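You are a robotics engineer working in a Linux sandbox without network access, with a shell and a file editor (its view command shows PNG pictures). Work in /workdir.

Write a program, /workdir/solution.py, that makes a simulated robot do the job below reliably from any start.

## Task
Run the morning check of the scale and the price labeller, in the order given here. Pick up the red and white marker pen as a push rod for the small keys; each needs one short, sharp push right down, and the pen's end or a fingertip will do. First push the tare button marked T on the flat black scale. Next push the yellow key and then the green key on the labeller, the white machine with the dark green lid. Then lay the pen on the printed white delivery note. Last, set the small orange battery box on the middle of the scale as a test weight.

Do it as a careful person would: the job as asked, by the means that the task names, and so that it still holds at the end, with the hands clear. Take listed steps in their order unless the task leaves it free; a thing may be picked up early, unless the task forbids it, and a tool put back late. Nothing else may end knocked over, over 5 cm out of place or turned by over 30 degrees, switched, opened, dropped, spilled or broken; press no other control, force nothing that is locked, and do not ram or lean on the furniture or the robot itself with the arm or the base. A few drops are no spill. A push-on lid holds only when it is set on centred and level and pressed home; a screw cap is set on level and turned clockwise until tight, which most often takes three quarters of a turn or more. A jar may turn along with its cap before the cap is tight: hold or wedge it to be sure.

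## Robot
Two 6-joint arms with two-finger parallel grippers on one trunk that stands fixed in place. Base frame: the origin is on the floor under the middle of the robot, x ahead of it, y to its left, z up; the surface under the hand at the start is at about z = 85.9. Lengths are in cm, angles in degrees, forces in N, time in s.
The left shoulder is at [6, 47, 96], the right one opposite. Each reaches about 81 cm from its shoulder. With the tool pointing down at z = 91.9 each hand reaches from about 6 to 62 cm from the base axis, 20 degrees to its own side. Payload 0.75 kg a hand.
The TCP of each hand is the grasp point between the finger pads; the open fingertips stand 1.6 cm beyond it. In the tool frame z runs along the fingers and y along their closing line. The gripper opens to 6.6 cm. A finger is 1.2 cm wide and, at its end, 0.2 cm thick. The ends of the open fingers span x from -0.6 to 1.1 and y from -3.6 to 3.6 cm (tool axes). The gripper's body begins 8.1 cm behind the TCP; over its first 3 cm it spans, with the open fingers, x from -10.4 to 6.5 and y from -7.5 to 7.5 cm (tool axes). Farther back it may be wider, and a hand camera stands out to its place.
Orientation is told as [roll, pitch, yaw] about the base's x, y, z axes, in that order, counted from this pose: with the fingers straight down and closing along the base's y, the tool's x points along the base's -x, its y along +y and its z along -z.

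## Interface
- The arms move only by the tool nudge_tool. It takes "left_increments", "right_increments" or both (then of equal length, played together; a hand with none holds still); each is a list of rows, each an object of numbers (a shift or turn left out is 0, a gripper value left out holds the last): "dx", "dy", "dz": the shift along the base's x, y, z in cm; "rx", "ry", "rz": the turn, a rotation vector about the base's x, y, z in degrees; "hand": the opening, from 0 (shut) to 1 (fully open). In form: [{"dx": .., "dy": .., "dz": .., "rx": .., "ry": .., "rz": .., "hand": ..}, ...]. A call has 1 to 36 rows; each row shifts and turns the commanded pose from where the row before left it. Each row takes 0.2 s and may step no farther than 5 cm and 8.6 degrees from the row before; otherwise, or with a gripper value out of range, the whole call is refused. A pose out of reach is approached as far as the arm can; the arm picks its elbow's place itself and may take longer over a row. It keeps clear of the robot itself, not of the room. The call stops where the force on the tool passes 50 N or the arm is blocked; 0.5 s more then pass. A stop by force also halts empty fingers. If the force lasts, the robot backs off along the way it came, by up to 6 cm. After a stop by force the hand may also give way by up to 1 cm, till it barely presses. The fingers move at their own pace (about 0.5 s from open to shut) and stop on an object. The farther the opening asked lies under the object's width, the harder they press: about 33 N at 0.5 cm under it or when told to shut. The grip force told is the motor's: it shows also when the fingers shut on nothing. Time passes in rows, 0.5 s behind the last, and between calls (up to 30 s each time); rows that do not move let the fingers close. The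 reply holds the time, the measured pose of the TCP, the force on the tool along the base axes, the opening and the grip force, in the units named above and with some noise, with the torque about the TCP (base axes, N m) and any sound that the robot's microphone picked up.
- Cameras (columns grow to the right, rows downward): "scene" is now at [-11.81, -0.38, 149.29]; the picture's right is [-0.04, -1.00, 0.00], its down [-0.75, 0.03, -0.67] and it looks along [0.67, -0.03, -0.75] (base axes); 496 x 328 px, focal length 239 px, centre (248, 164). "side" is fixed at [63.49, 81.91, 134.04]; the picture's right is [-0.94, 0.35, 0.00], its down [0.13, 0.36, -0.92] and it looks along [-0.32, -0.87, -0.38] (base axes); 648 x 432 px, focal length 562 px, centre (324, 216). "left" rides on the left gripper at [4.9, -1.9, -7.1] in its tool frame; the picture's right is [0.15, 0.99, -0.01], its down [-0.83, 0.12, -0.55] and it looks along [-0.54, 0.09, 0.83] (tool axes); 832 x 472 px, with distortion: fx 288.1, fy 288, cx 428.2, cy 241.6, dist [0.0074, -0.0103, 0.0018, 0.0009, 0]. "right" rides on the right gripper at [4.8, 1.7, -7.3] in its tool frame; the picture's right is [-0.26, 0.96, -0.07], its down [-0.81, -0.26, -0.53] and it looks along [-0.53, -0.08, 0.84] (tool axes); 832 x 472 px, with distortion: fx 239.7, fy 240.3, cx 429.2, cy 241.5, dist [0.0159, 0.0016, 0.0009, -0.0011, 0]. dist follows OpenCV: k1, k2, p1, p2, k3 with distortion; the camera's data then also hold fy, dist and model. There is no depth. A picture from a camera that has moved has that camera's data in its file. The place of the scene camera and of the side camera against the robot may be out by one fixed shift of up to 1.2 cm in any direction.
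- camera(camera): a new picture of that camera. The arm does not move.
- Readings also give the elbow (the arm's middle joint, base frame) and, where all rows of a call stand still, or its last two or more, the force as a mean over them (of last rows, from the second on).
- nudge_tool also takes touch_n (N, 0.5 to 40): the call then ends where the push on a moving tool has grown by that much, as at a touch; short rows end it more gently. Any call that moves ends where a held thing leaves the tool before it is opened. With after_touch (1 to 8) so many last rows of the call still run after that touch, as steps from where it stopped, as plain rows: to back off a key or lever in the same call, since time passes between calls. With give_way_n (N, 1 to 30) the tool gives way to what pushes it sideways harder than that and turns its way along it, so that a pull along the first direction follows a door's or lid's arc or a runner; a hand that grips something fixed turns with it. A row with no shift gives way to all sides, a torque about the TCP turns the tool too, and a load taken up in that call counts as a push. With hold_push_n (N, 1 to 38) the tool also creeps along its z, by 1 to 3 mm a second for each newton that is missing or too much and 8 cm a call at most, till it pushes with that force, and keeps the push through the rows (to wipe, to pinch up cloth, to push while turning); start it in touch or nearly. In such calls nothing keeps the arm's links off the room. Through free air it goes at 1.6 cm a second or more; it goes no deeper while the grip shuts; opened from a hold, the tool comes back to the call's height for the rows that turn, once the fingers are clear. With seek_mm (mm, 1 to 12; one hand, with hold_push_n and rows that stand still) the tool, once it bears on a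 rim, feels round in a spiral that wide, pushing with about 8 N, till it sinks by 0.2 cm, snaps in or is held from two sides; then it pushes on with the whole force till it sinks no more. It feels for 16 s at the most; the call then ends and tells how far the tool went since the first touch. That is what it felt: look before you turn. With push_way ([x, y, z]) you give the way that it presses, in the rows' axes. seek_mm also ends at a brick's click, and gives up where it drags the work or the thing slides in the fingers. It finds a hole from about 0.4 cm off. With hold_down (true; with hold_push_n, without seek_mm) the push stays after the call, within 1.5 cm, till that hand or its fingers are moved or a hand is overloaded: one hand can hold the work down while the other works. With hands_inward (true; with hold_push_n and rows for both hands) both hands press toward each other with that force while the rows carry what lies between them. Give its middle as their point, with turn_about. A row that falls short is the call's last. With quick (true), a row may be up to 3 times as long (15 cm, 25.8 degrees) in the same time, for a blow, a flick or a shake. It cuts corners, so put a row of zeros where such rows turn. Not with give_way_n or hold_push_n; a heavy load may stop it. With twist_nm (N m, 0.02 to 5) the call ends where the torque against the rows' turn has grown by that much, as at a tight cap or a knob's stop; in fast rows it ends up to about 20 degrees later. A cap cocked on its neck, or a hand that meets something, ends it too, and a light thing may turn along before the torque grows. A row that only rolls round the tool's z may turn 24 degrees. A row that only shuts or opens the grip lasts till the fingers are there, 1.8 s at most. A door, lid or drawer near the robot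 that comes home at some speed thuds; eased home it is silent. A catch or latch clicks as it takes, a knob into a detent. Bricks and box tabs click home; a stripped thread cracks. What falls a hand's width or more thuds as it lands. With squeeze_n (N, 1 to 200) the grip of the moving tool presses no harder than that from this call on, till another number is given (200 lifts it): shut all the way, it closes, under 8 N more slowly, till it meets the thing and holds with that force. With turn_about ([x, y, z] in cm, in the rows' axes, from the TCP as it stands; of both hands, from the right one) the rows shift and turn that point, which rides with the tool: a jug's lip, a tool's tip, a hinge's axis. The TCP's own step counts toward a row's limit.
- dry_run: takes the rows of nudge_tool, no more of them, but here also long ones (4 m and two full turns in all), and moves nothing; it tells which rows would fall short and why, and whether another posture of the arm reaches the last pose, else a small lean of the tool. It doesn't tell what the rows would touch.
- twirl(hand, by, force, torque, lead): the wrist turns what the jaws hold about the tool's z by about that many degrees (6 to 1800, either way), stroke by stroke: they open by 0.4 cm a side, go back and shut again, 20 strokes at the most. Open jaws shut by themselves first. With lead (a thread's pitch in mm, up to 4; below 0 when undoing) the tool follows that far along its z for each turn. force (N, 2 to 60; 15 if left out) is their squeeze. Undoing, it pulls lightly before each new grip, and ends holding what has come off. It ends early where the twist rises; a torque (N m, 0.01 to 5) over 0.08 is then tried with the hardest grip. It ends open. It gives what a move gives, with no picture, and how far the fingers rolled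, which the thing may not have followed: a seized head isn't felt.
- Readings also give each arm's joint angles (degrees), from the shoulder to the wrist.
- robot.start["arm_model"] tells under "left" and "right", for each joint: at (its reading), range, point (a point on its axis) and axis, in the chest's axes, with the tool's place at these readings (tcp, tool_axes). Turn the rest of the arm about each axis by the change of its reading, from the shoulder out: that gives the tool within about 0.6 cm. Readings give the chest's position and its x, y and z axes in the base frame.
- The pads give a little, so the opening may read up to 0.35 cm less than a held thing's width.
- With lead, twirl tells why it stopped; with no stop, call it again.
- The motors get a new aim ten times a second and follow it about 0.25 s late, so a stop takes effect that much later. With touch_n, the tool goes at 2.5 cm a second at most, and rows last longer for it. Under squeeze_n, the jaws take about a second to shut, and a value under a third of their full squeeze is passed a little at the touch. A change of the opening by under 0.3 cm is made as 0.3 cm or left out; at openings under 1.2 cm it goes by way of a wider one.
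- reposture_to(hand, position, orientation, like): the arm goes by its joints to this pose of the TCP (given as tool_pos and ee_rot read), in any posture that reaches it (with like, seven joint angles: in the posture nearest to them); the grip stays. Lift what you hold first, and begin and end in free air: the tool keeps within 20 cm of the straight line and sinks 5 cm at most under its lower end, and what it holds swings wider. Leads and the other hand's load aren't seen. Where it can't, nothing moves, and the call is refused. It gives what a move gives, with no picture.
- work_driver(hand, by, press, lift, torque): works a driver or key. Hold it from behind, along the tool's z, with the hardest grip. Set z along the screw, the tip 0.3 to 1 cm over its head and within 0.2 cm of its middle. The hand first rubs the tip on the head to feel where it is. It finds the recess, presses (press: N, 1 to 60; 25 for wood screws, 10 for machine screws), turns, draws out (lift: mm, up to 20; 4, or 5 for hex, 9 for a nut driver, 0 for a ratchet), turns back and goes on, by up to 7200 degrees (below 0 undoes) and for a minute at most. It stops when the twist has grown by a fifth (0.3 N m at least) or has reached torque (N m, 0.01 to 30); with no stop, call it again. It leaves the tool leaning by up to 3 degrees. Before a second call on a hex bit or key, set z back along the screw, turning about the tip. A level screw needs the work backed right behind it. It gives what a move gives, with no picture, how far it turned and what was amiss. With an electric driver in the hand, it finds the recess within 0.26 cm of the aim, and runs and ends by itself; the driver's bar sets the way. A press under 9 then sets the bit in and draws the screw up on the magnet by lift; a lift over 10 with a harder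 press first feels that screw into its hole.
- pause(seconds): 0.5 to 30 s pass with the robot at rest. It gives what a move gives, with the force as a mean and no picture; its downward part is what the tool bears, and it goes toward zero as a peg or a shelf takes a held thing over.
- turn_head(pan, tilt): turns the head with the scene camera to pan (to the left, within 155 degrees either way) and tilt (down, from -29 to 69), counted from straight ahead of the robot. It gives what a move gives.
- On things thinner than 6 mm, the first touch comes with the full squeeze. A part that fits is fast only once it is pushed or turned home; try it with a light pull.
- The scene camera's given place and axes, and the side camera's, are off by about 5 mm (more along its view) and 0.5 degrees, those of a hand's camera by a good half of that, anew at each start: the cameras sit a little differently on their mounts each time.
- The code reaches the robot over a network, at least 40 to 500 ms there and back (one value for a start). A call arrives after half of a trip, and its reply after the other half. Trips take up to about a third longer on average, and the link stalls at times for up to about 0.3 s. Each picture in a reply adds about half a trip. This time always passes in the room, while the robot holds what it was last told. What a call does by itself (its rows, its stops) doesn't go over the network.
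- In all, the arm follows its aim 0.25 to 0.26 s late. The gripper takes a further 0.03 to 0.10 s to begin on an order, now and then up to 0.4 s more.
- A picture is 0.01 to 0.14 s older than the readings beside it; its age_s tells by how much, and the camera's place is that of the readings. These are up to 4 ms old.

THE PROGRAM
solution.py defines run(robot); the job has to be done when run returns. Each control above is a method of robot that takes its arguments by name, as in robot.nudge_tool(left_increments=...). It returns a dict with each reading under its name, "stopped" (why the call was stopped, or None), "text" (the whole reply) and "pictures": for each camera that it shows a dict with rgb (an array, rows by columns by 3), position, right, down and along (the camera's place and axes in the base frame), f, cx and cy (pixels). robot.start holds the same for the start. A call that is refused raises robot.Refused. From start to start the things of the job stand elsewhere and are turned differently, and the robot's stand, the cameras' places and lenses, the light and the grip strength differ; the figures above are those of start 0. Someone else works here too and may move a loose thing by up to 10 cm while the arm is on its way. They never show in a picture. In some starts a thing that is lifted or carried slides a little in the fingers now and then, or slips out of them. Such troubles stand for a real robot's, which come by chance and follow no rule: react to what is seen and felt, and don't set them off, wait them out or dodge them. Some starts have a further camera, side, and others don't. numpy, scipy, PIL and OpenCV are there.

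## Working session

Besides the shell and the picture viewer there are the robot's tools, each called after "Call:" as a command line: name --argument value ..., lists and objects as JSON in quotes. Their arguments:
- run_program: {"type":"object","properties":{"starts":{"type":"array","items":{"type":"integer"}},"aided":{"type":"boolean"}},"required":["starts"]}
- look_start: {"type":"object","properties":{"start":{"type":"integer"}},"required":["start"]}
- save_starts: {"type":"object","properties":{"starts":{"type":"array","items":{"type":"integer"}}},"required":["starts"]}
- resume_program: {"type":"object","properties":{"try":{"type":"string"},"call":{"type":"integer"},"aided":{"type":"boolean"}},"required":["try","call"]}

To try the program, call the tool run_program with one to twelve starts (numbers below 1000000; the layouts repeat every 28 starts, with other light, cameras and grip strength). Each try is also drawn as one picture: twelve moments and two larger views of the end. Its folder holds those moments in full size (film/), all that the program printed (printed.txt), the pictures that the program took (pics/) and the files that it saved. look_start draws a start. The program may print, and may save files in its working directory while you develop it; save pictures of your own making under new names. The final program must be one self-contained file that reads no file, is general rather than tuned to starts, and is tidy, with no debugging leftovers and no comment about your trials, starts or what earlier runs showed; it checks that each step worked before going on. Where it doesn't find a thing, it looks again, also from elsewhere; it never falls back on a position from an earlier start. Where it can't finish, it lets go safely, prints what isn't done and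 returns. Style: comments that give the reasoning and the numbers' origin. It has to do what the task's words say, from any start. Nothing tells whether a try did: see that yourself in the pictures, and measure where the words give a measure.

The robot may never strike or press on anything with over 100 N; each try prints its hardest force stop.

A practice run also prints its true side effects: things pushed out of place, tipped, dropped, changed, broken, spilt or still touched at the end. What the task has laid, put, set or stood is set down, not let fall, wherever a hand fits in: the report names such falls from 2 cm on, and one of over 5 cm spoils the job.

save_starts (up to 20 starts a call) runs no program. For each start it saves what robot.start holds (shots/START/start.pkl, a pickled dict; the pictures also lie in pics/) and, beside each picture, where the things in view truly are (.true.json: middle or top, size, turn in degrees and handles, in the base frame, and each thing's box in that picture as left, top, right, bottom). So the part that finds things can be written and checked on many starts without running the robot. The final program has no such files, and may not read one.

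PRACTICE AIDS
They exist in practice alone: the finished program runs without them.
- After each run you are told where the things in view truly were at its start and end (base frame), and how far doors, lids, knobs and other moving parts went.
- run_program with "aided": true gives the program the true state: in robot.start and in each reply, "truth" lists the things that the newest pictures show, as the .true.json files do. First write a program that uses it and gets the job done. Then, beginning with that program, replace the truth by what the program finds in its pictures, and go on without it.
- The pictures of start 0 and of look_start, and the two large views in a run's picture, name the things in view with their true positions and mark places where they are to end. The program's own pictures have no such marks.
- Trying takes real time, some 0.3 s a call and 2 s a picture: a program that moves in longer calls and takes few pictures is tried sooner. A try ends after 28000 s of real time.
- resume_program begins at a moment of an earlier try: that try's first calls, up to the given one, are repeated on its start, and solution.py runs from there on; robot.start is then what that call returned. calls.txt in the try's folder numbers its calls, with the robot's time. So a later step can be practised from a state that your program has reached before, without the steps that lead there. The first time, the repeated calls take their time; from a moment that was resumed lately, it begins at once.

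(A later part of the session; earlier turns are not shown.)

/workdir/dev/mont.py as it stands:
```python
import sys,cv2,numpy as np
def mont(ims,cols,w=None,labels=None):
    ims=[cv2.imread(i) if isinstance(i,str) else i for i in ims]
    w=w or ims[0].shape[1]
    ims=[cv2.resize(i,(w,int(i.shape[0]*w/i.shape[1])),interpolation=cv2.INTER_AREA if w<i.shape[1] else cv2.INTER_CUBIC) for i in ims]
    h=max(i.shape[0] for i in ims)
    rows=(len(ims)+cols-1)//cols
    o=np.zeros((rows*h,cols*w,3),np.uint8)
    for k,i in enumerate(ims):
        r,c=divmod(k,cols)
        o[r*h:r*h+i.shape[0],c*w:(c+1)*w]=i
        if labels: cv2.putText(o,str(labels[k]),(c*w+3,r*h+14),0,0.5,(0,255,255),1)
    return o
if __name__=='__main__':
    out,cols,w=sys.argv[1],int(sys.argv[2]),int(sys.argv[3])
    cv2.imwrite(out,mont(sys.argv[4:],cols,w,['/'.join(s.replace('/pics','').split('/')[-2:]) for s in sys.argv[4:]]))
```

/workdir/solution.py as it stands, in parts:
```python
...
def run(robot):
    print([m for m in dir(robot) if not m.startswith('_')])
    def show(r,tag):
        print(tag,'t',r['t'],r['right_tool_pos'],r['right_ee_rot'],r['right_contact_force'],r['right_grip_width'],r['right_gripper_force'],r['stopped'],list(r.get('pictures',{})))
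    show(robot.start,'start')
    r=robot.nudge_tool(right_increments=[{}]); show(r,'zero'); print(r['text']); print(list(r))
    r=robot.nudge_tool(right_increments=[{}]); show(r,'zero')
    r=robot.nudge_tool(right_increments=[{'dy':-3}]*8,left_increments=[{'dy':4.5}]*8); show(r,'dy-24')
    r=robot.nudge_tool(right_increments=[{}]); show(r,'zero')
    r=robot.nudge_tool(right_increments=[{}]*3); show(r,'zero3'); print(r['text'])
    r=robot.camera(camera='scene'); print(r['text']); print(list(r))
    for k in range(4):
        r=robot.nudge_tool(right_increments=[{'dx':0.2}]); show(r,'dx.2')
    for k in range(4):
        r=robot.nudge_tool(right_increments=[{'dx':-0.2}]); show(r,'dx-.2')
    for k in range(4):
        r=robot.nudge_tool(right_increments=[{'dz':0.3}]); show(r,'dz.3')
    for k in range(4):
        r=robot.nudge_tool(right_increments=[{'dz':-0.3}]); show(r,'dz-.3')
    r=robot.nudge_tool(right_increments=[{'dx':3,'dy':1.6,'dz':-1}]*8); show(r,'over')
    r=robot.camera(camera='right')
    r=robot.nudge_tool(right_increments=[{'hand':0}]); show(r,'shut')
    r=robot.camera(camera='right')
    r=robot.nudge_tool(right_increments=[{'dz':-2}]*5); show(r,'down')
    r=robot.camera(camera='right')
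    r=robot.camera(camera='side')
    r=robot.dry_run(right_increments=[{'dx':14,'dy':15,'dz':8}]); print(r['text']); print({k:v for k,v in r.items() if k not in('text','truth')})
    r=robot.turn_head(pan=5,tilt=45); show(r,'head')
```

View /workdir/dev/m1.png

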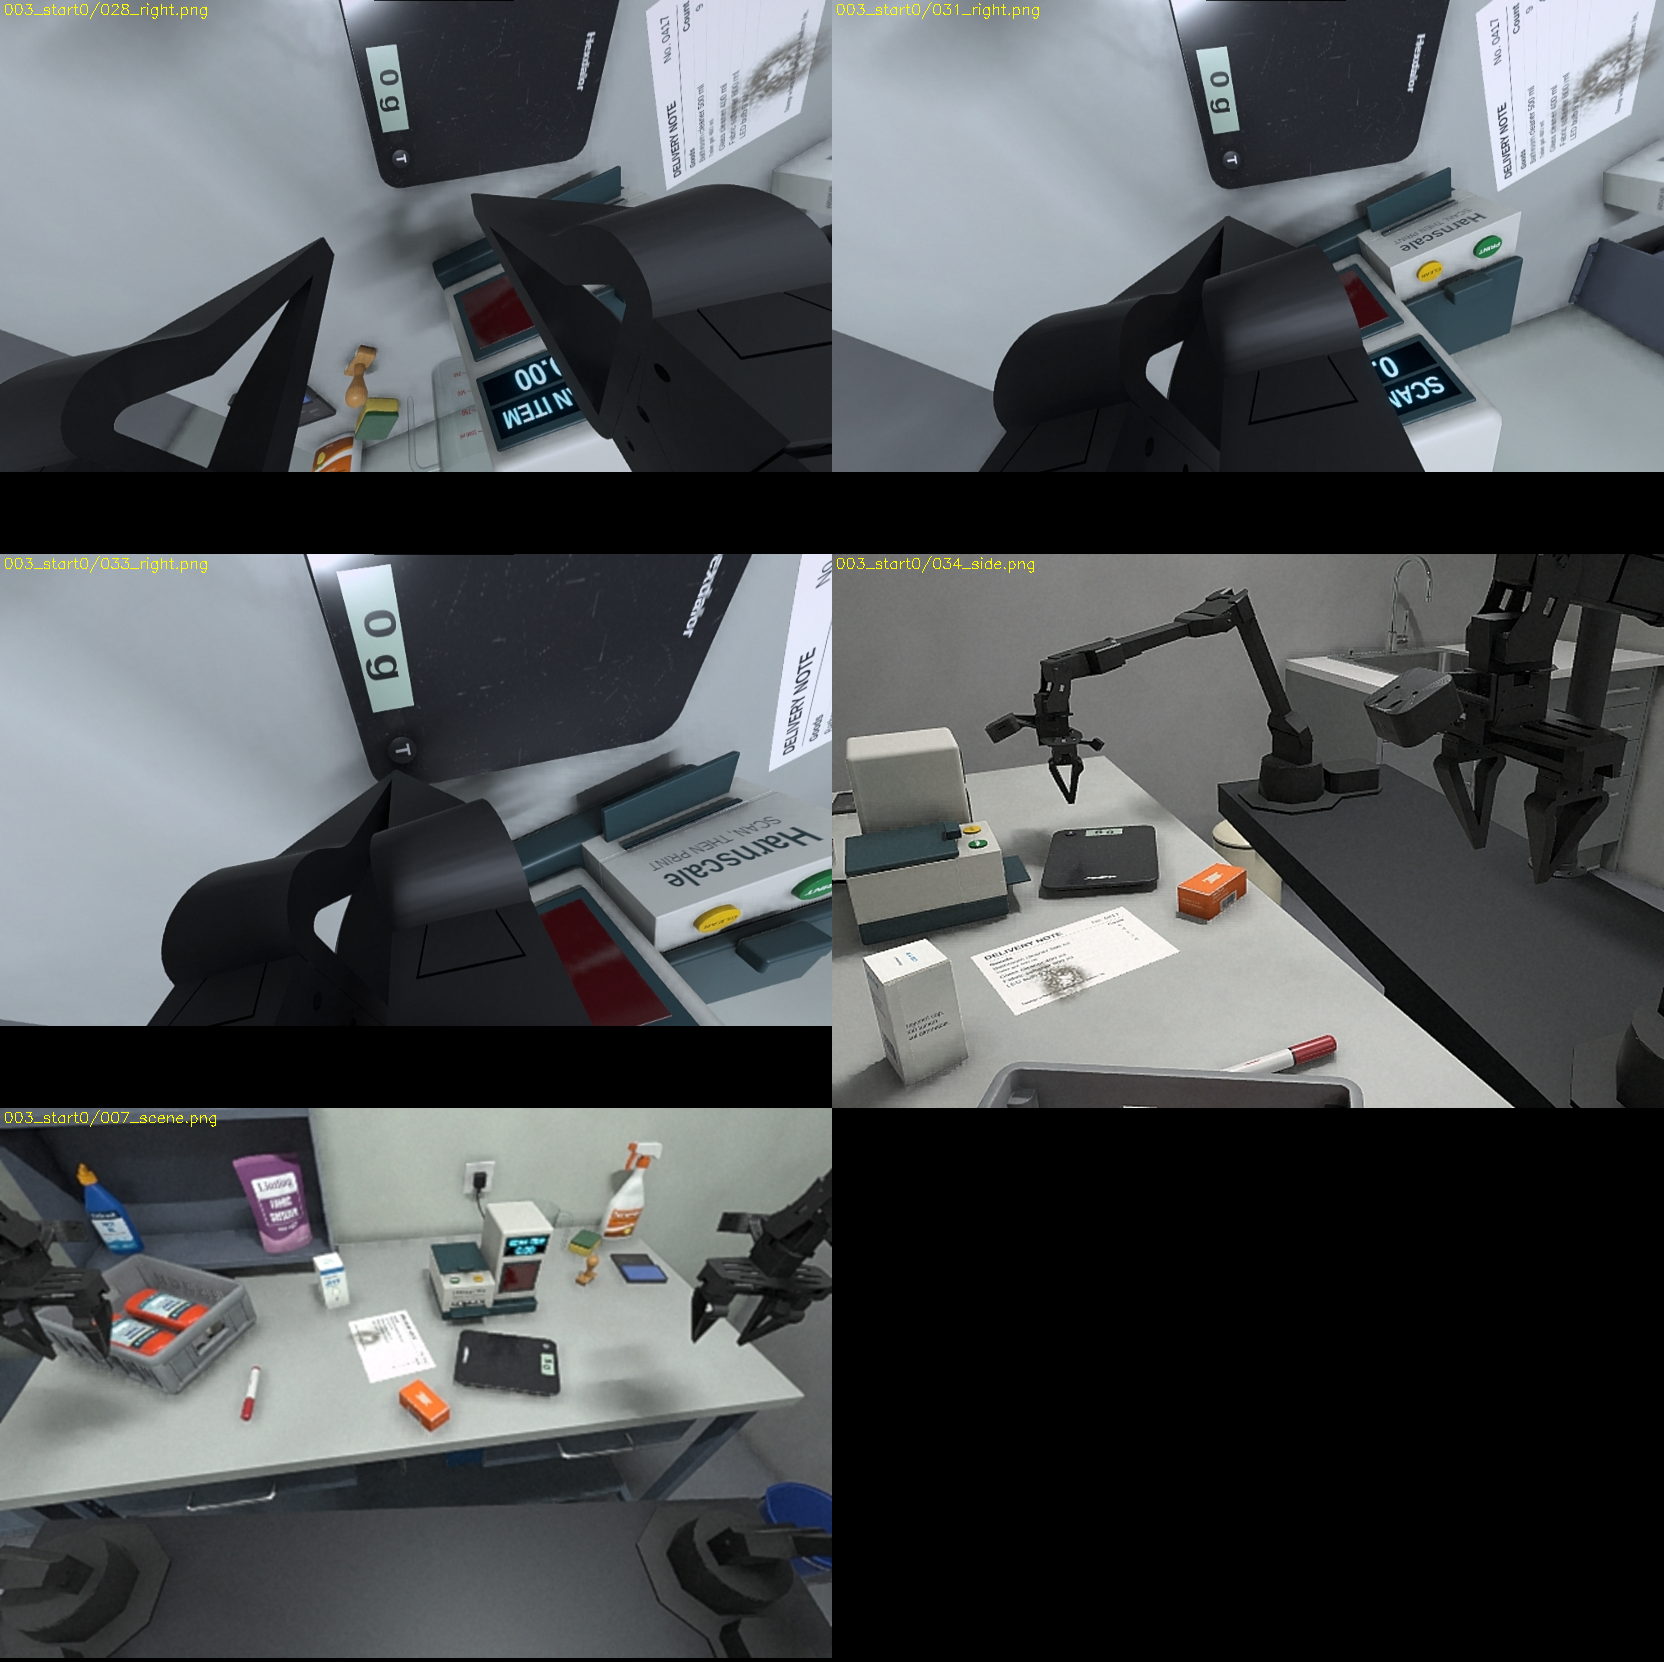

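```bash
cd /workdir; cat > dev/truepose.py <<'E'
import json,glob,pickle,os,numpy as np,cv2
from scipy.optimize import least_squares
from scipy.spatial.transform import Rotation as Rot
def proj(c,R,p,X):
    q=(X-p)@R
    K=np.array([[c['f'],0,c['cx']],[0,c.get('fy',c['f']),c['cy']],[0,0,1]])
    return cv2.projectPoints(q.reshape(-1,1,3),np.zeros(3),np.zeros(3),K,np.array(c.get('dist',[0]*5),float))[0].reshape(-1,2)
def corners(t):
    a=np.radians(t['yaw']);R=np.array([[np.cos(a),-np.sin(a),0],[np.sin(a),np.cos(a),0],[0,0,1]])
    s=np.array([[i,j,k] for i in(-.5,.5) for j in(-.5,.5) for k in(-.5,.5)])*t['size']
    return s@R.T+t['centre']
def fit(c,things):
    R0=np.array([c['right'],c['down'],c['along']]).T;p0=np.array(c['position'])
    H,W=c['rgb'].shape[:2]
    use=[t for t in things if 'box' in t and t['name'] in('marker pen','delivery note','battery box','boxed bulb','kitchen scale tare button','clear key','print key') and t['box'][0]>0 and t['box'][1]>0 and t['box'][2]<W and t['box'][3]<H and not t.get('tilt')]
    def res(x):
        R=Rot.from_rotvec(x[:3]).as_matrix()@R0;p=p0+x[3:];o=[]
        for t in use:
            b=np.array(t['box'],float)
            if 'size' in t and t['name']!='marker pen':
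                u=proj(c,R,p,corners(t));o+=list(np.r_[u.min(0),u.max(0)]-b)
            elif 'size' in t:
                u=proj(c,R,p,corners(t));o+=list(((u.min(0)+u.max(0))-b[:2]-b[2:])/2*.5)
            else: o+=list(proj(c,R,p,np.array([t['centre']]))[0]-(b[:2]+b[2:])/2)
        return np.r_[o,x[3:]*.5]
    s=least_squares(res,np.zeros(6),loss='soft_l1')
    return s.x,len(use),np.sqrt(np.mean(s.fun**2))
if __name__=='__main__':
  np.set_printoptions(precision=1,suppress=True,linewidth=200)
  for s in range(0,28,2):
    d=pickle.load(open(f'shots/{s}/start.pkl','rb'));o=f'{s}'
    for cam in('scene','left','right'):
        c=d['pictures'][cam]
        x,n,e=fit(c,json.load(open(f'shots/{s}/pics/000_{cam}.true.json'))['things'])
        dp=x[3:]
        if cam!='scene':
            v=np.array(d[cam+'_tool_pos'])-c['position'];dp=dp+Rot.from_rotvec(x[:3]).apply(v)-v
        o+=f' | {cam[0]} rot{np.degrees(x[:3])} d{dp} n{n} e{e:.1f}'
    print(o)
E
python3 dev/truepose.py
python3 - <<'E'
import pickle,os,numpy as np
from scipy.spatial.transform import Rotation as Rot
np.set_printoptions(precision=2,suppress=True,linewidth=200)
P={'left':[],'right':[]}
for s in sorted(int(x) for x in os.listdir('/workdir/shots')):
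    d=pickle.load(open(f'/workdir/shots/{s}/start.pkl','rb'))
    for h in P:
        R=Rot.from_euler('xyz',d[h+'_ee_rot'],degrees=True).as_matrix()@np.diag([-1,1,-1]);c=d['pictures'][h]
        P[h].append(np.r_[R.T@(c['position']-d[h+'_tool_pos']),R.T@c['along'],R.T@c['right'],c['dist'][:2]])
for h in P: print(h,np.min(P[h],0),np.max(P[h],0),sep='\n')
E
```

```text
0 | s rot[-0.2 -0.1  1.2] d[-0.6 -0.6  0. ] n3 e0.4 | l rot[-18.7   6.8  -5.6] d[ 4.8 13.5  0.3] n3 e8.5 | r rot[ 4.7  0.6 -2.7] d[-1.   0.2  0.2] n6 e16.1
2 | s rot[ 1.7 -1.1 -1.2] d[-3.1  0.3 -0.6] n3 e0.9 | l rot[ 0.6 -0.3 -0.5] d[-0.3 -0.7  1.7] n3 e1.0 | r rot[ 1.5 -0.9  0.4] d[ 0.1 -0.5  0.5] n4 e6.8
4 | s rot[-0.3 -0.1  0.2] d[ 0.2  0.3 -0.7] n3 e0.3 | l rot[-0.5  2.6 -2.1] d[0.2 1.3 1. ] n3 e1.3 | r rot[-2.  -5.   2.4] d[-0.4  1.5  0.1] n5 e21.7
6 | s rot[-0.2  0.2 -0.2] d[-1.  -0.6  0.8] n3 e0.3 | l rot[ 3.7 -0.1  3.3] d[ 0.5 -2.   1.9] n5 e9.4 | r rot[-0.7  1.9  0.5] d[ 2.  -1.9 -0.4] n4 e5.8
8 | s rot[0.5 0.6 0.4] d[-0.5 -0.   0.4] n3 e0.1 | l rot[ 1.3 -2.2  1.1] d[-0.1 -1.6  1. ] n3 e2.0 | r rot[ 0.1 -1.5 -1.7] d[0.2 0.  0.9] n6 e15.9
10 | s rot[-0.3  0.3 -0.2] d[-1.6 -0.5  1.1] n3 e0.4 | l rot[-0.1 -3.7 -0.9] d[ 0.6 -1.   0.3] n4 e0.5 | r rot[ 0.2 -0.9 -1. ] d[ 0.8  0.3 -0.3] n5 e23.9
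12 | s rot[ 0.4 -0.7 -0.3] d[-1.5 -0.2  0.2] n3 e0.4 | l rot[-1.7  0.   0.4] d[ 0.4  0.9 -0.6] n3 e3.5 | r rot[-1.5  0.7 -1.9] d[0.8 0.2 0.9] n5 e7.8
14 | s rot[-0.1 -0.1 -0.4] d[-0.9  0.3 -0.5] n3 e0.3 | l rot[-1.5  1.9  0. ] d[-0.1 -0.8  1.2] n4 e3.3 | r rot[ 2.6  1.1 -2.8] d[ 0.4 -1.6 -0.1] n4 e5.0
16 | s rot[0.7 0.  0.2] d[-0.8 -0.7  0.8] n3 e0.2 | l rot[-0.2 -2.6 -2.1] d[-0.5 -1.1  0.2] n4 e0.4 | r rot[ 3.2  1.6 -4.1] d[-0.3 -0.3  0.3] n4 e0.3
18 | s rot[-0.6  0.2 -0.3] d[-1.2 -0.2  1.8] n3 e0.7 | l rot[-2.5  4.3 -0.3] d[ 0.1 -1.5  3.1] n5 e7.4 | r rot[ 0.8 -0.8  0.5] d[-0.1 -0.5 -0.5] n4 e2.0
20 | s rot[-0.5  0.8 -1.1] d[-1.2 -0.8  1.1] n3 e0.4 | l rot[-0.7 -0.8 -0.4] d[-0.4 -0.8  0.4] n4 e11.5 | r rot[-1.   1.7  2. ] d[ 0.9 -1.  -0.3] n4 e25.6
22 | s rot[ 0.8 -2.7 -2.2] d[-2.9  0.3 -2.7] n3 e2.2 | l rot[ 3.9 -0.5  1.1] d[ 0.  -0.3  0.2] n5 e5.3 | r rot[-0.3 -2.2 -3.3] d[ 0.2 -0.4 -0.3] n4 e0.1
24 | s rot[ 0.8 -0.  -0.3] d[-0.9 -1.5  1.4] n5 e0.7 | l rot[-0.4  1.2  2.2] d[ 0.1 -0.3  0.3] n4 e0.4 | r rot[ 0.8 -1.2  1.9] d[-0.1 -0.1  0.2] n5 e11.1
26 | s rot[ 0.3 -0.7  0.6] d[-0.3  0.6 -0.1] n4 e0.9 | l rot[ 2.2 -2.6  2.6] d[-0.1 -0.7  0.6] n5 e2.0 | r rot[11.  -4.6  7.5] d[ 0.7 -6.1 -5.6] n4 e12.7
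left
[ 4.32 -2.   -7.43 -0.65  0.08  0.75  0.15  0.94 -0.08 -0.05 -0.02]
[ 5.62 -0.64 -6.82 -0.52  0.21  0.85  0.34  0.99  0.08  0.03  0.03]
right
[ 4.7   0.65 -7.44 -0.65 -0.23  0.75 -0.36  0.93 -0.1  -0.05 -0.02]
[ 5.7   1.93 -6.78 -0.52 -0.08  0.85 -0.18  0.98  0.1   0.03  0.03]
```

```bash
cd /workdir; cat > dev/lab.py <<'E'
import sys; sys.path.insert(0,'dev')
from truepose import *; from mont import mont
def boxedges(u0,u1,v0,v1,z0,z1):
    P=np.array([[u,v,z] for u in(u0,u1) for v in(v0,v1) for z in(z0,z1)],float)
    return [(P[i],P[j]) for i in range(8) for j in range(i) if bin(i^j).count('1')==1]
ims=[]
for s in [1,2,3,5,12,16,22,9]:
    d=pickle.load(open(f'shots/{s}/start.pkl','rb'));c=d['pictures']['side']
    th=json.load(open(f'shots/{s}/pics/000_side.true.json'))['things'];T={t['name']:t for t in th}
    x,n,e=fit(c,th);print(s,n,round(e,1))
    R=Rot.from_rotvec(x[:3]).as_matrix()@np.array([c['right'],c['down'],c['along']]).T;p=c['position']+x[3:]
    Y,G=np.array(T['clear key']['centre']),np.array(T['print key']['centre'])
    v=(G-Y)/np.linalg.norm(G-Y);u=np.cross(v,[0,0,1]);o=(Y+G)/2-[0,0,10.17];M=np.array([u,v,[0,0,1]])
    im=cv2.resize(c['rgb'][:,:,::-1],None,fx=2,fy=2,interpolation=cv2.INTER_CUBIC)
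    for b,col in(((-1.3,13,-17,-6,2.5,21.5),(0,0,255)),((-2,14.5,-5.3,5.3,2.5,10),(0,255,0)),((-5.75,15.75,-18.1,5.9,0,2.5),(255,255,0))):
        for a,bb in boxedges(*b):
            q=(proj(c,R,p,np.array([a,bb])@M+o)*2).astype(int);cv2.line(im,tuple(map(int,q[0])),tuple(map(int,q[1])),col,1)
    m=(proj(c,R,p,np.array([[3,-6,10]])@M+o)[0]*2)
    ims.append(cv2.getRectSubPix(im,(440,440),tuple(map(float,np.clip(m,220,[im.shape[1]-220,im.shape[0]-220])))))
cv2.imwrite('dev/m1.png',mont(ims,4))
E
python3 dev/lab.py
```

```text
1 5 0.4
2 6 0.6
3 7 0.3
5 6 0.6
12 6 0.3
16 5 0.4
22 5 1.8
9 6 0.5
```

View /workdir/dev/m1.png

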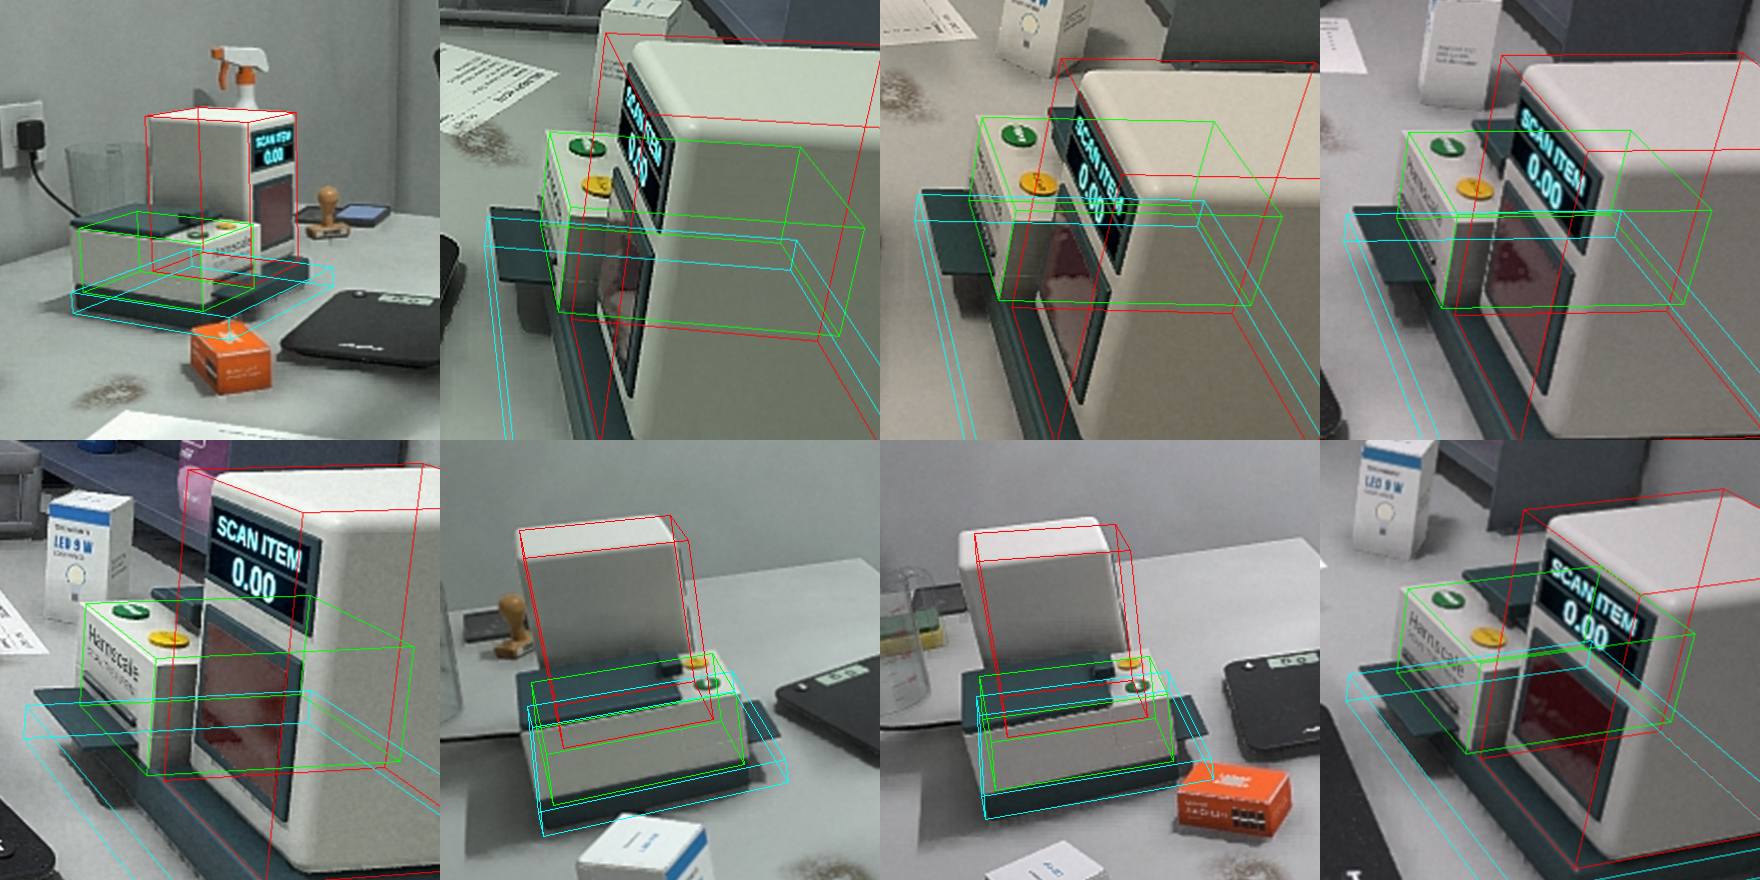

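```bash
cd /workdir; mkdir -p src; cat > src/10_core.py <<'E'
import cv2
import numpy as np
from scipy import ndimage
from scipy.optimize import least_squares
from scipy.spatial.transform import Rotation

# Lengths are in cm and angles in degrees throughout.

# Nominal sizes of the things, measured on the things themselves. They may differ by
# some percent, so they serve as priors only.
PEN_LENGTH, PEN_RADIUS = 13.5, 0.9
BOX_SIZE = (9.5, 5.2, 4.0)
NOTE_SIZE = (21.0, 14.8)                # an A5 sheet
SCALE_SIZE = (17.0, 22.0, 1.8)          # the display lies at its -y end
TARE_AT = (5.5, -8.6, 2.1)              # top of the T button, from the scale's foot centre
PAN_AT = (0.0, 1.8, 1.8)                # middle of the weighing surface, beside the display
KEY_SPACING, KEY_HEIGHT = 5.5, 10.35    # the labeller's keys; height over the bench
BENCH_GUESS = 86.0                      # the task's figure, good to 1 cm; refined by touch

UP = np.array([0.0, 0.0, 1.0])
FINGERS_DOWN = np.diag([-1.0, 1.0, -1.0])


class Trouble(Exception):
    """A step cannot be finished."""


# ---------------------------------------------------------------- geometry

def turn(vector):
    """Rotation matrix (or a stack of them) of a rotation vector in degrees."""
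    return Rotation.from_rotvec(vector, degrees=True).as_matrix()


def turn_vector(matrix):
    return Rotation.from_matrix(matrix).as_rotvec(degrees=True)


def about_z(angle):
    return turn(np.multiply.outer(angle, UP))


def heading(vector):
    return np.degrees(np.arctan2(vector[..., 1], vector[..., 0]))


def wrap(angle, period=360.0):
    return (angle + period / 2) % period - period / 2


def length(vector):
    return np.linalg.norm(vector, axis=-1)


def unit(vector):
    return vector / length(vector)[..., None]


def at_height(point, z):
    return np.array([point[0], point[1], z])


def attitude(yaw, lean=0.0, roll=0.0):
    """Tool axes: fingers down, rolled about themselves, leant towards +x, then yawed."""
    return (about_z(yaw) @ turn(np.multiply.outer(lean, [0.0, -1.0, 0.0]))
            @ about_z(roll) @ FINGERS_DOWN)


class Block:
    """An upright cuboid: the centre of its foot, its yaw and its size."""

    def __init__(self, foot, yaw, size):
        self.foot, self.yaw, self.size = np.array(foot, float), float(yaw), np.array(size, float)

    def point(self, local):
        return self.foot + np.asarray(local, float) @ about_z(self.yaw).T

    def local(self, points):
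        return (points - self.foot) @ about_z(self.yaw)

    def corners(self):
        signs = [(x, y, z) for z in (0, 1) for x, y in ((.5, .5), (-.5, .5), (-.5, -.5), (.5, -.5))]
        return self.point(np.array(signs) * self.size)

    def distance(self, points):
        """Signed distance from the surface, negative inside."""
        over = np.abs(self.local(points) - UP * self.size[2] / 2) - self.size / 2
        return length(np.maximum(over, 0)) + np.minimum(over.max(axis=-1), 0)


class View:
    """A picture with its camera."""

    def __init__(self, picture):
        self.rgb = np.asarray(picture["rgb"])
        self.position = np.array(picture["position"], float)
        self.axes = np.array([picture[k] for k in ("right", "down", "along")], float).T
        self.focal = np.array([picture["f"], picture.get("fy", picture["f"])], float)
        self.centre = np.array([picture["cx"], picture["cy"]], float)
        self.dist = np.array(picture.get("dist", np.zeros(5)), float)

    def pixels(self, points):
        local = (np.asarray(points, float) - self.position) @ self.axes
        x, y = np.moveaxis(local[..., :2] / np.maximum(local[..., 2:], 1e-3), -1, 0)
        k1, k2, p1, p2, k3 = self.dist
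        # The lens polynomial folds back outside the picture; capping it keeps such points out.
        r2 = np.minimum(x * x + y * y, 1.1 * np.sum((self.centre / self.focal) ** 2))
        gain = np.maximum(1 + r2 * (k1 + r2 * (k2 + r2 * k3)), 0.6)
        x, y = np.clip(x, -20, 20), np.clip(y, -20, 20)
        bent = np.stack([x * gain + 2 * p1 * x * y + p2 * (r2 + 2 * x * x),
                         y * gain + p1 * (r2 + 2 * y * y) + 2 * p2 * x * y], axis=-1)
        return bent * self.focal + self.centre

    def rays(self, pixels):
        pixels = np.asarray(pixels, float)
        bent = ((pixels - self.centre) / self.focal).reshape(-1, 1, 2)
        flat = cv2.undistortPoints(bent, np.eye(3), self.dist).reshape(pixels.shape)
        return unit(np.concatenate([flat, np.ones_like(flat[..., :1])], axis=-1) @ self.axes.T)

    def on_level(self, pixels, z):
        """Where the rays through these pixels meet the level plane at height z."""
        rays = self.rays(pixels)
        return self.position + rays * (z - self.position[2]) / np.minimum(rays[..., 2:], -1e-3)

    def shows(self, pixels, margin=0):
        size = np.array(self.rgb.shape[1::-1])
        return np.all((pixels >= margin) & (pixels <= size - 1 - margin), axis=-1)


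# ---------------------------------------------------------------- arms

class Arm:
    """One arm: its readings, its reach and its moves."""

    def __init__(self, robot, side):
        self.robot, self.side = robot, side
        model = robot.start["arm_model"][side]
        chest = np.array(robot.start["chest position"], float)
        shoulder, elbow, wrist = np.array(model["point"], float)[[1, 3, 5]]
        self.shoulder = chest + shoulder
        self.upper, self.fore = length(elbow - shoulder), length(wrist - elbow)
        self.hand_length = length(np.array(model["tcp"]) - wrist)
        self.read(robot.start)

    def read(self, reply):
        self.reply = reply
        self.position = np.array(reply[self.side + "_tool_pos"], float)
        euler = Rotation.from_euler("xyz", reply[self.side + "_ee_rot"], degrees=True)
        self.axes = euler.as_matrix() @ FINGERS_DOWN
        self.width = reply[self.side + "_grip_width"]
        self.force = np.array(reply[self.side + "_contact_force"], float)

    def posture(self, position, axes):
        """Reach left over, and the wrist's three angles (forearm roll, bend, hand roll)."""
        wrist = position - self.hand_length * axes[..., 2] - self.shoulder
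        span = length(wrist)
        cosine = (self.fore ** 2 + span ** 2 - self.upper ** 2) / (2 * self.fore * span)
        pitch = np.degrees(np.arccos(wrist[..., 2] / span) + np.arccos(np.clip(cosine, -1, 1)))
        forearm = about_z(heading(wrist)) @ turn(np.multiply.outer(pitch, [0.0, 1.0, 0.0]))
        local = np.swapaxes(forearm, -1, -2) @ axes
        bend = np.degrees(np.arccos(np.clip(local[..., 2, 2], -1, 1)))
        hand_roll = np.degrees(np.arctan2(local[..., 2, 1], -local[..., 2, 0]))
        return self.upper + self.fore - span, heading(local[..., 2]), bend, hand_roll

    def reaches(self, position, axes, spare=1.0):
        """Whether poses lie in reach, some degrees inside the wrist's ranges and not straight."""
        slack, fore_roll, bend, hand_roll = self.posture(position, axes)
        return ((slack > spare) & (slack < 42) & (np.abs(fore_roll) < 100)
                & (bend > 12) & (bend < 121) & (np.abs(hand_roll) < 168))

    def play(self, rows, **options):
        self.read(self.robot.nudge_tool(**{self.side + "_increments": rows}, **options))
        return self.reply

    def spin_and_swing(self, position, axes):
        """Splits an attitude into a yaw and a lean. The yaw is counted from the arm's own
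        direction, so that a path between two yaws never crosses the wrist's end stop."""
        axis = np.cross(-UP, axes[:, 2])
        swing = axis / max(length(axis), 1e-9) * np.degrees(np.arctan2(length(axis), -axes[2, 2]))
        yaw = heading((turn(-swing) @ axes @ FINGERS_DOWN)[:, 0])
        near = heading(position - self.shoulder) - self.posture(position, axes)[3]
        return near + wrap(yaw - near), swing

    def path(self, stops, step):
        """Poses along straight lines through the stops, a row apart."""
        poses = [(self.position, self.axes)]
        for position, axes in stops:
            start = poses[-1]
            (yaw0, swing0), (yaw1, swing1) = (self.spin_and_swing(*start),
                                              self.spin_and_swing(position, axes))
            angle = np.hypot(yaw1 - yaw0, length(swing1 - swing0))
            count = int(np.ceil(max(length(position - start[0]) / step, angle / 6.5, 1)))
            for share in np.arange(1, count + 1) / count:
                poses.append((start[0] + share * (position - start[0]),
                              turn(swing0 + share * (swing1 - swing0))
                              @ attitude(yaw0 + share * (yaw1 - yaw0))))
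        return poses

    def follow(self, stops, step=3.5, **options):
        """Moves through the stops, given as (position, axes)."""
        poses = self.path(stops, step)
        rows = [row(b[0] - a[0], turn_vector(b[1] @ a[1].T)) for a, b in zip(poses, poses[1:])]
        for first in range(0, len(rows), 36):
            if self.play(rows[first:first + 36], **options)["stopped"]:
                return False
        return True

    def go(self, position, axes=None, **options):
        return self.follow([(np.array(position, float), self.axes if axes is None else axes)],
                           **options)

    def grip(self, opening, **options):
        self.play([{"hand": opening}, {}], **options)

    def look(self):
        view = View(self.robot.camera(camera=self.side)["pictures"][self.side])
        view.tool, view.tool_axes, view.width = self.position, self.axes, self.width
        return view


def row(shift, rotation=(0, 0, 0)):
    return dict(zip(("dx", "dy", "dz", "rx", "ry", "rz"), map(float, (*shift, *rotation))))

E
cat > dev/debug.py <<'E'

# ---- development wrapper
import pickle as _pk
np.set_printoptions(precision=2,suppress=True,linewidth=200)
class _Spy:
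    def __init__(s,r):
        s._r=r; s.start=r.start; s.Refused=r.Refused; s.n=0; s.last=r.start; s.k=0; s.tag=''; s.truth={}
        s._t(r.start)
    def _t(s,o):
        t=o.get('truth') or []
        if isinstance(t,dict): t=t.get('things',[])
        for x in t: s.truth[x['name']]=x
    def __getattr__(s,name):
        def f(**kw):
            import sys
            o=getattr(s._r,name)(**kw); s._t(o)
            if name!='dry_run': s.n+=1
            if 't' in o and 'left_tool_pos' in o: s.last=o
            fr=sys._getframe(1); st=[]
            while fr and len(st)<7:
                st.append(fr.f_code.co_name); fr=fr.f_back
            st=[x for x in st[:st.index('run') if 'run' in st else 7] if x not in('play','follow','look')]
            if name=='camera':
                s.k+=1
                pic=dict(o['pictures'][kw['camera']]); pic['png']=cv2.imencode('.png',pic.pop('rgb'))[1]
                _pk.dump(dict(cam=kw['camera'],pic=pic,read={k:v for k,v in s.last.items() if k not in('pictures','truth','text')},truth=dict(s.truth),tag=s.tag,stack=st,call=s.n),open(f'v{s.k:03d}.pkl','wb'))
                print(f'  #{s.n} pic v{s.k:03d}',kw['camera'],s.tag,'<'.join(st[:3]))
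            elif name=='nudge_tool':
                for h in('left','right'):
                    if h+'_increments' in kw:
                        ex={k:v for k,v in o.items() if not k.startswith(('left_','right_','chest','head','left joints','right joints')) and k not in('pictures','truth','text','t') and v}
                        print(f'  #{s.n} t{o["t"]}',h[0].upper(),len(kw[h+'_increments']),o[h+'_tool_pos'],o[h+'_ee_rot'],'F',o[h+'_contact_force'],'w',o[h+'_grip_width'],o[h+'_gripper_force'],'<'.join(st[:2]),ex or '')
            return o
        return f
_run=run
def run(robot): _run(_Spy(robot))
E
cat > dev/exp1.py <<'E'
def blob(view,kind):
    hsv=cv2.cvtColor(view.rgb,cv2.COLOR_RGB2HSV).astype(int);h,s,v=hsv[...,0],hsv[...,1],hsv[...,2]
    m=((h>17)&(h<35)&(s>130)&(v>90)) if kind=='y' else ((h>58)&(h<85)&(s>120)&(v>45))
    return m.astype(np.uint8)
def find(view,kind,guess):
    m=cv2.morphologyEx(blob(view,kind),cv2.MORPH_CLOSE,np.ones((5,5)))
    cs=[cv2.convexHull(c) for c in cv2.findContours(m,0,1)[0] if cv2.contourArea(c)>60]
    ce=[np.array([M['m10'],M['m01']])/M['m00'] for M in map(cv2.moments,cs)]
    g=view.pixels(guess)
    return min(ce,key=lambda c:length(c-g))
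TIP=np.array([-0.1,0,1.6])
def run(robot):
    L,R=Arm(robot,'left'),Arm(robot,'right')
    L.go([24,55,113]);R.go([24,-47,113]);R.grip(0)
    robot.turn_head(pan=8,tilt=46);robot.camera(camera='scene')
    T=robot.truth;Y,G=(np.array(T[k]['handles'][0]) for k in('clear key','print key'))
    face=heading(G-Y)-90
    best=None
    for lean in range(45,72,3):
        for roll in (180,170,-170,160,-160,150,-150):
            A=attitude(face+15,lean,roll)
            if all(R.reaches(k-A@TIP+UP*h,A,1.5) for k in(Y,G) for h in(-1,6)): best=A;break
        if best is not None: break
    print('lean',lean,roll,R.posture(G-A@TIP,A))
    back=at_height(-A[:,2],0)
    R.follow([(Y-A@TIP+UP*12+back*14,A)])
    print(R.reply['right_joint angles'],R.posture(R.position,R.axes))
    R.look()
    def see():
        v=R.look();r=v.rays([find(v,'y',Y),find(v,'g',G)]);r=r/-r[:,2:]
        P=v.position+r*5.5/length(r[0]-r[1]);print('keys',P[0],P[1],'tip',R.position+R.axes@TIP);return P
    for i in(0,1):
        R.go((Y,G)[i]-A@TIP+UP*6+back*2,A);Y,G=see()
        for it in range(2):
            K=(Y,G)[i]-A@TIP
            R.follow([(K+UP*5+[-1,2,0],A),(K+UP*5,A),(K+UP*2,A)],step=1.5);Y,G=see()
            print('err',(Y,G)[i]-R.position-R.axes@TIP)
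        robot.camera(camera='side')
        if i==0:
            for k in range(10): R.play([row(-UP*.5)])
            R.look();robot.camera(camera='side')
            R.play([row(UP*4)]*2)
        else:
            R.play([row(-UP*.5)]*14+[row(UP*4)]*2,touch_n=10,after_touch=2);print(R.reply['text'][-400:])
        R.look();robot.camera(camera='side')
    R.go(R.position+UP*5+back*14);R.look();robot.camera(camera='side');robot.camera(camera='scene')
E
cat src/10_core.py dev/exp1.py dev/debug.py > solution.py
```

```text
(no output)
```

Call:
run_program --starts '[12]' --aided true

```text
start 12: the program crashed; ended at 19 s after 9 calls; force stops 0; side effects: none; picture: runs/004_start12/film.png
truly, at the start (base frame, cm): marker pen middle [40.2, 47.2, 86.4], turned 100.0 degrees; kitchen scale tare button middle [49.8, -15.9, 87.4], slid to -0.0 (shut 0.0, open 0.2); clear key middle [62.6, -7.0, 95.7], slid to -0.0 (shut 0.0, open 0.2); print key middle [62.4, -1.5, 95.7], slid to -0.0 (shut 0.0, open 0.2); delivery note middle [56.8, 28.6, 85.5], turned -92.0 degrees; battery box middle [43.3, 23.3, 87.5], turned 131.0 degrees; kitchen scale pan top [42.2, -6.9, 87.3], turned 12.0 degrees; kitchen scale middle [42.6, -8.6, 86.4], turned 12.0 degrees; price labeller middle [67.5, -10.4, 96.3], turned -88.0 degrees; labeller roll lid middle [71.2, -4.3, 96.1], turned to -0.0 degrees (shut 0.0, open 105.0)
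truly, at the end (base frame, cm): marker pen middle [40.2, 47.2, 86.4], turned 100.0 degrees; kitchen scale tare button middle [49.8, -15.9, 87.4], slid to -0.0 (shut 0.0, open 0.2); clear key middle [62.6, -7.0, 95.7], slid to -0.0 (shut 0.0, open 0.2); print key middle [62.4, -1.5, 95.7], slid to -0.0 (shut 0.0, open 0.2); delivery note middle [56.8, 28.6, 85.5], turned -92.0 degrees; battery box middle [43.3, 23.3, 87.5], turned 131.0 degrees; kitchen scale pan top [42.2, -6.9, 87.3], turned 12.0 degrees; labeller roll lid middle [71.2, -4.3, 96.1], turned to -0.0 degrees (shut 0.0, open 105.0); price labeller middle [67.5, -10.4, 96.3], turned -88.0 degrees; kitchen scale middle [42.6, -8.6, 86.4], turned 12.0 degrees; measuring jug middle [86.7, -29.6, 92.8], turned -115.0 degrees; boxed bulb middle [70.4, 27.3, 91.3], turned -41.0 degrees; right bench drawer middle [43.2, -27.1, 73.6], slid to 0.0 (shut 0.0, open 33.0); price labeller plug middle [101.2, -15.4, 102.5], turned -88.0 degrees; rubber stamp middle [77.6, -43.1, 89.4], turned -102.0 degrees; left bench drawer middle [41.1, 48.9, 73.6], slid to 0.0 (shut 0.0, open 33.0)
truly, parts that move: kitchen scale tare button slides from 0 (shut) to 2 (open) mm: -0 at the start, -0 to -0 on the way, -0 at the end; clear key slides from 0 (shut) to 2 (open) mm: -0 at the start, -0 to -0 on the way, -0 at the end; print key slides from 0 (shut) to 2 (open) mm: -0 at the start, -0 to -0 on the way, -0 at the end; labeller roll lid turns from 0 (shut) to 105 (open) degrees: -0 at the start, -0 to -0 on the way, -0 at the end; left bench drawer slides from 0 (shut) to 330 (open) mm: 0 at the start, 0 to 0 on the way, 0 at the end; right bench drawer slides from 0 (shut) to 330 (open) mm: 0 at the start, 0 to 0 on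 the way, 0 at the end
  #1 t2.8 L 11 [23.93, 54.86, 113.34] [-0.3, 0.1, -0.2] F [-5.8, -3.7, -10.4] w 6.59 0.0 go 
  #2 t6.1 R 13 [24.25, -47.12, 113.8] [0.3, 0.4, 0.2] F [9.5, 0.3, 8.0] w 6.59 0.0 go 
  #3 t7.6 R 2 [24.11, -47.21, 113.78] [0.4, 0.5, 0.0] F [9.0, -2.4, 9.8] w 0.0 23.7 grip 
  #5 pic v001 scene  
lean 57 180 (np.float64(3.2403407756968576), np.float64(-41.95638437706831), np.float64(37.03191583642865), np.float64(-127.73471519342596))
  #6 t16.4 R 32 [49.73, -11.13, 108.2] [0.2, 54.9, -163.4] F [-10.3, -13.5, -4.1] w 0.0 23.8  
[48.1, 12.5, 0.0, 85.8, -42.7, 39.4, -125.2] (np.float64(12.353598639184355), np.float64(-42.57483479985662), np.float64(39.55714222771108), np.float64(-125.22290723029147))
  #7 pic v002 right  
  #8 t18.2 R 4 [59.59, -7.73, 102.74] [1.0, 56.9, -161.5] F [-16.1, -14.3, -3.2] w 0.0 23.2 go 
  #9 pic v003 right  see
Traceback (most recent call last):
  File "solution.py", line 305, in run
    def run(robot): _run(_Spy(robot))
                    ~~~~^^^^^^^^^^^^^
  File "solution.py", line 256, in run
    R.go((Y,G)[i]-A@TIP+UP*6+back*2,A);Y,G=see()
                                           ~~~^^
  File "solution.py", line 253, in see
    v=R.look();r=v.rays([find(v,'y',Y),find(v,'g',G)]);r=r/-r[:,2:]
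                         ~~~~^^^^^^^^^
  File "solution.py", line 233, in find
    return min(ce,key=lambda c:length(c-g))
ValueError: min() iterable argument is empty
```

```bash
cd /workdir; cat > dev/vv.py <<'E'
# usage: vv.py RUNPREFIX cols width n1 n2 ...   (pictures the program took)
import sys,glob,pickle,cv2
sys.path.insert(0,'/workdir/dev')
from mont import mont
d=glob.glob(f'/workdir/runs/{sys.argv[1]}_*')[0]
fs=[f'{d}/v{int(n):03d}.pkl' for n in sys.argv[4:]] or sorted(glob.glob(d+'/v*.pkl'))
R=[pickle.load(open(f,'rb')) for f in fs]
cv2.imwrite('/workdir/dev/m1.png',mont([cv2.imdecode(r['pic']['png'],1)[:,:,::-1].copy() for r in R],int(sys.argv[2]),int(sys.argv[3]),[f[-8:-4]+' '+r['tag']+' '+'<'.join(r['stack'][:2]) for f,r in zip(fs,R)]))
E
ls runs/004_start12; python3 dev/vv.py 004 2 832 2 3
```

```text
calls.txt
film
film.png
pics
printed.txt
solution.py
v001.pkl
v002.pkl
v003.pkl
```

View /workdir/dev/m1.png

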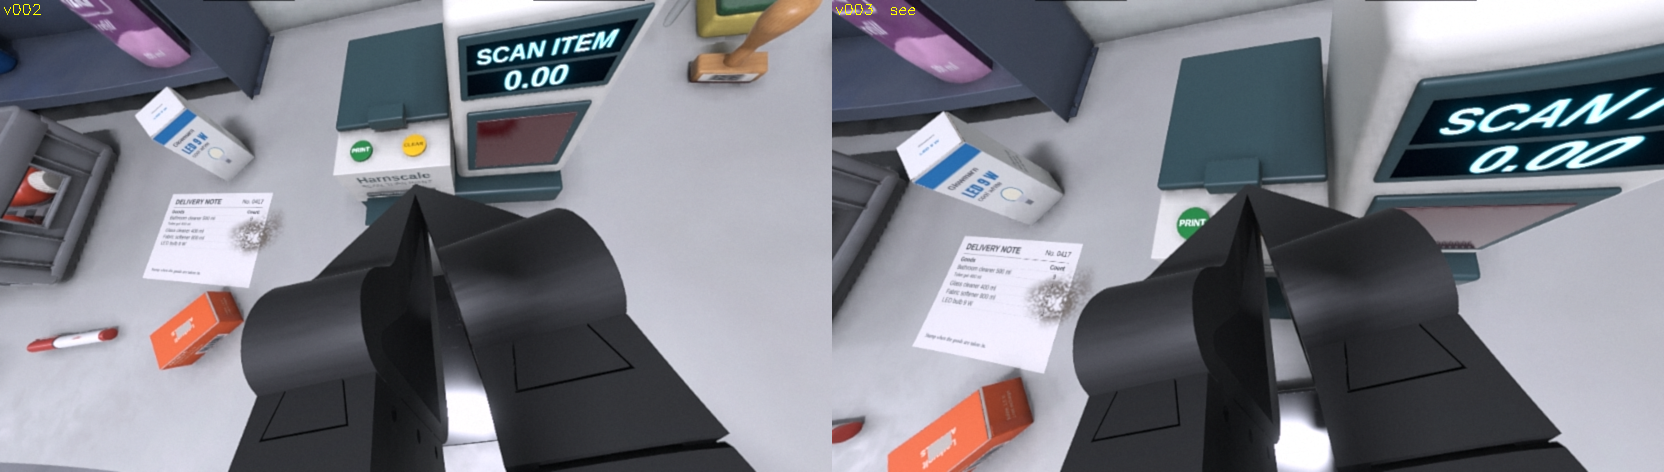

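```bash
cd /workdir; python3 - <<'E'
s=open('dev/exp1.py').read()
a=s.index("        R.go((Y,G)[i]-A@TIP+UP*6");b=s.index("        robot.camera(camera='side')\n        if i==0")
s=s[:a]+'''        R.go((Y,G)[i]-A@TIP+UP*4+back*7,A);Y,G=see()
        R.go((Y,G)[i]-A@TIP+UP*2+back*3.5,A);Y,G=see()
        K=(Y,G)[i]-A@TIP
        for it in range(3):
            R.follow([(K+UP*4+[-1,2,0],A),(K+UP*4,A),(K+UP*1.5,A)],step=1.5)
            print('err',(Y,G)[i]-R.position-R.axes@TIP)
        R.play([{}]*3)
'''+s[b:]
s=s.replace("back=at_height(-A[:,2],0)","back=unit(at_height(-A[:,2],0))").replace("range(10): R.play","range(8): R.play")
open('dev/exp1.py','w').write(s)
E
cat src/10_core.py dev/exp1.py dev/debug.py > solution.py
```

```text
(no output)
```

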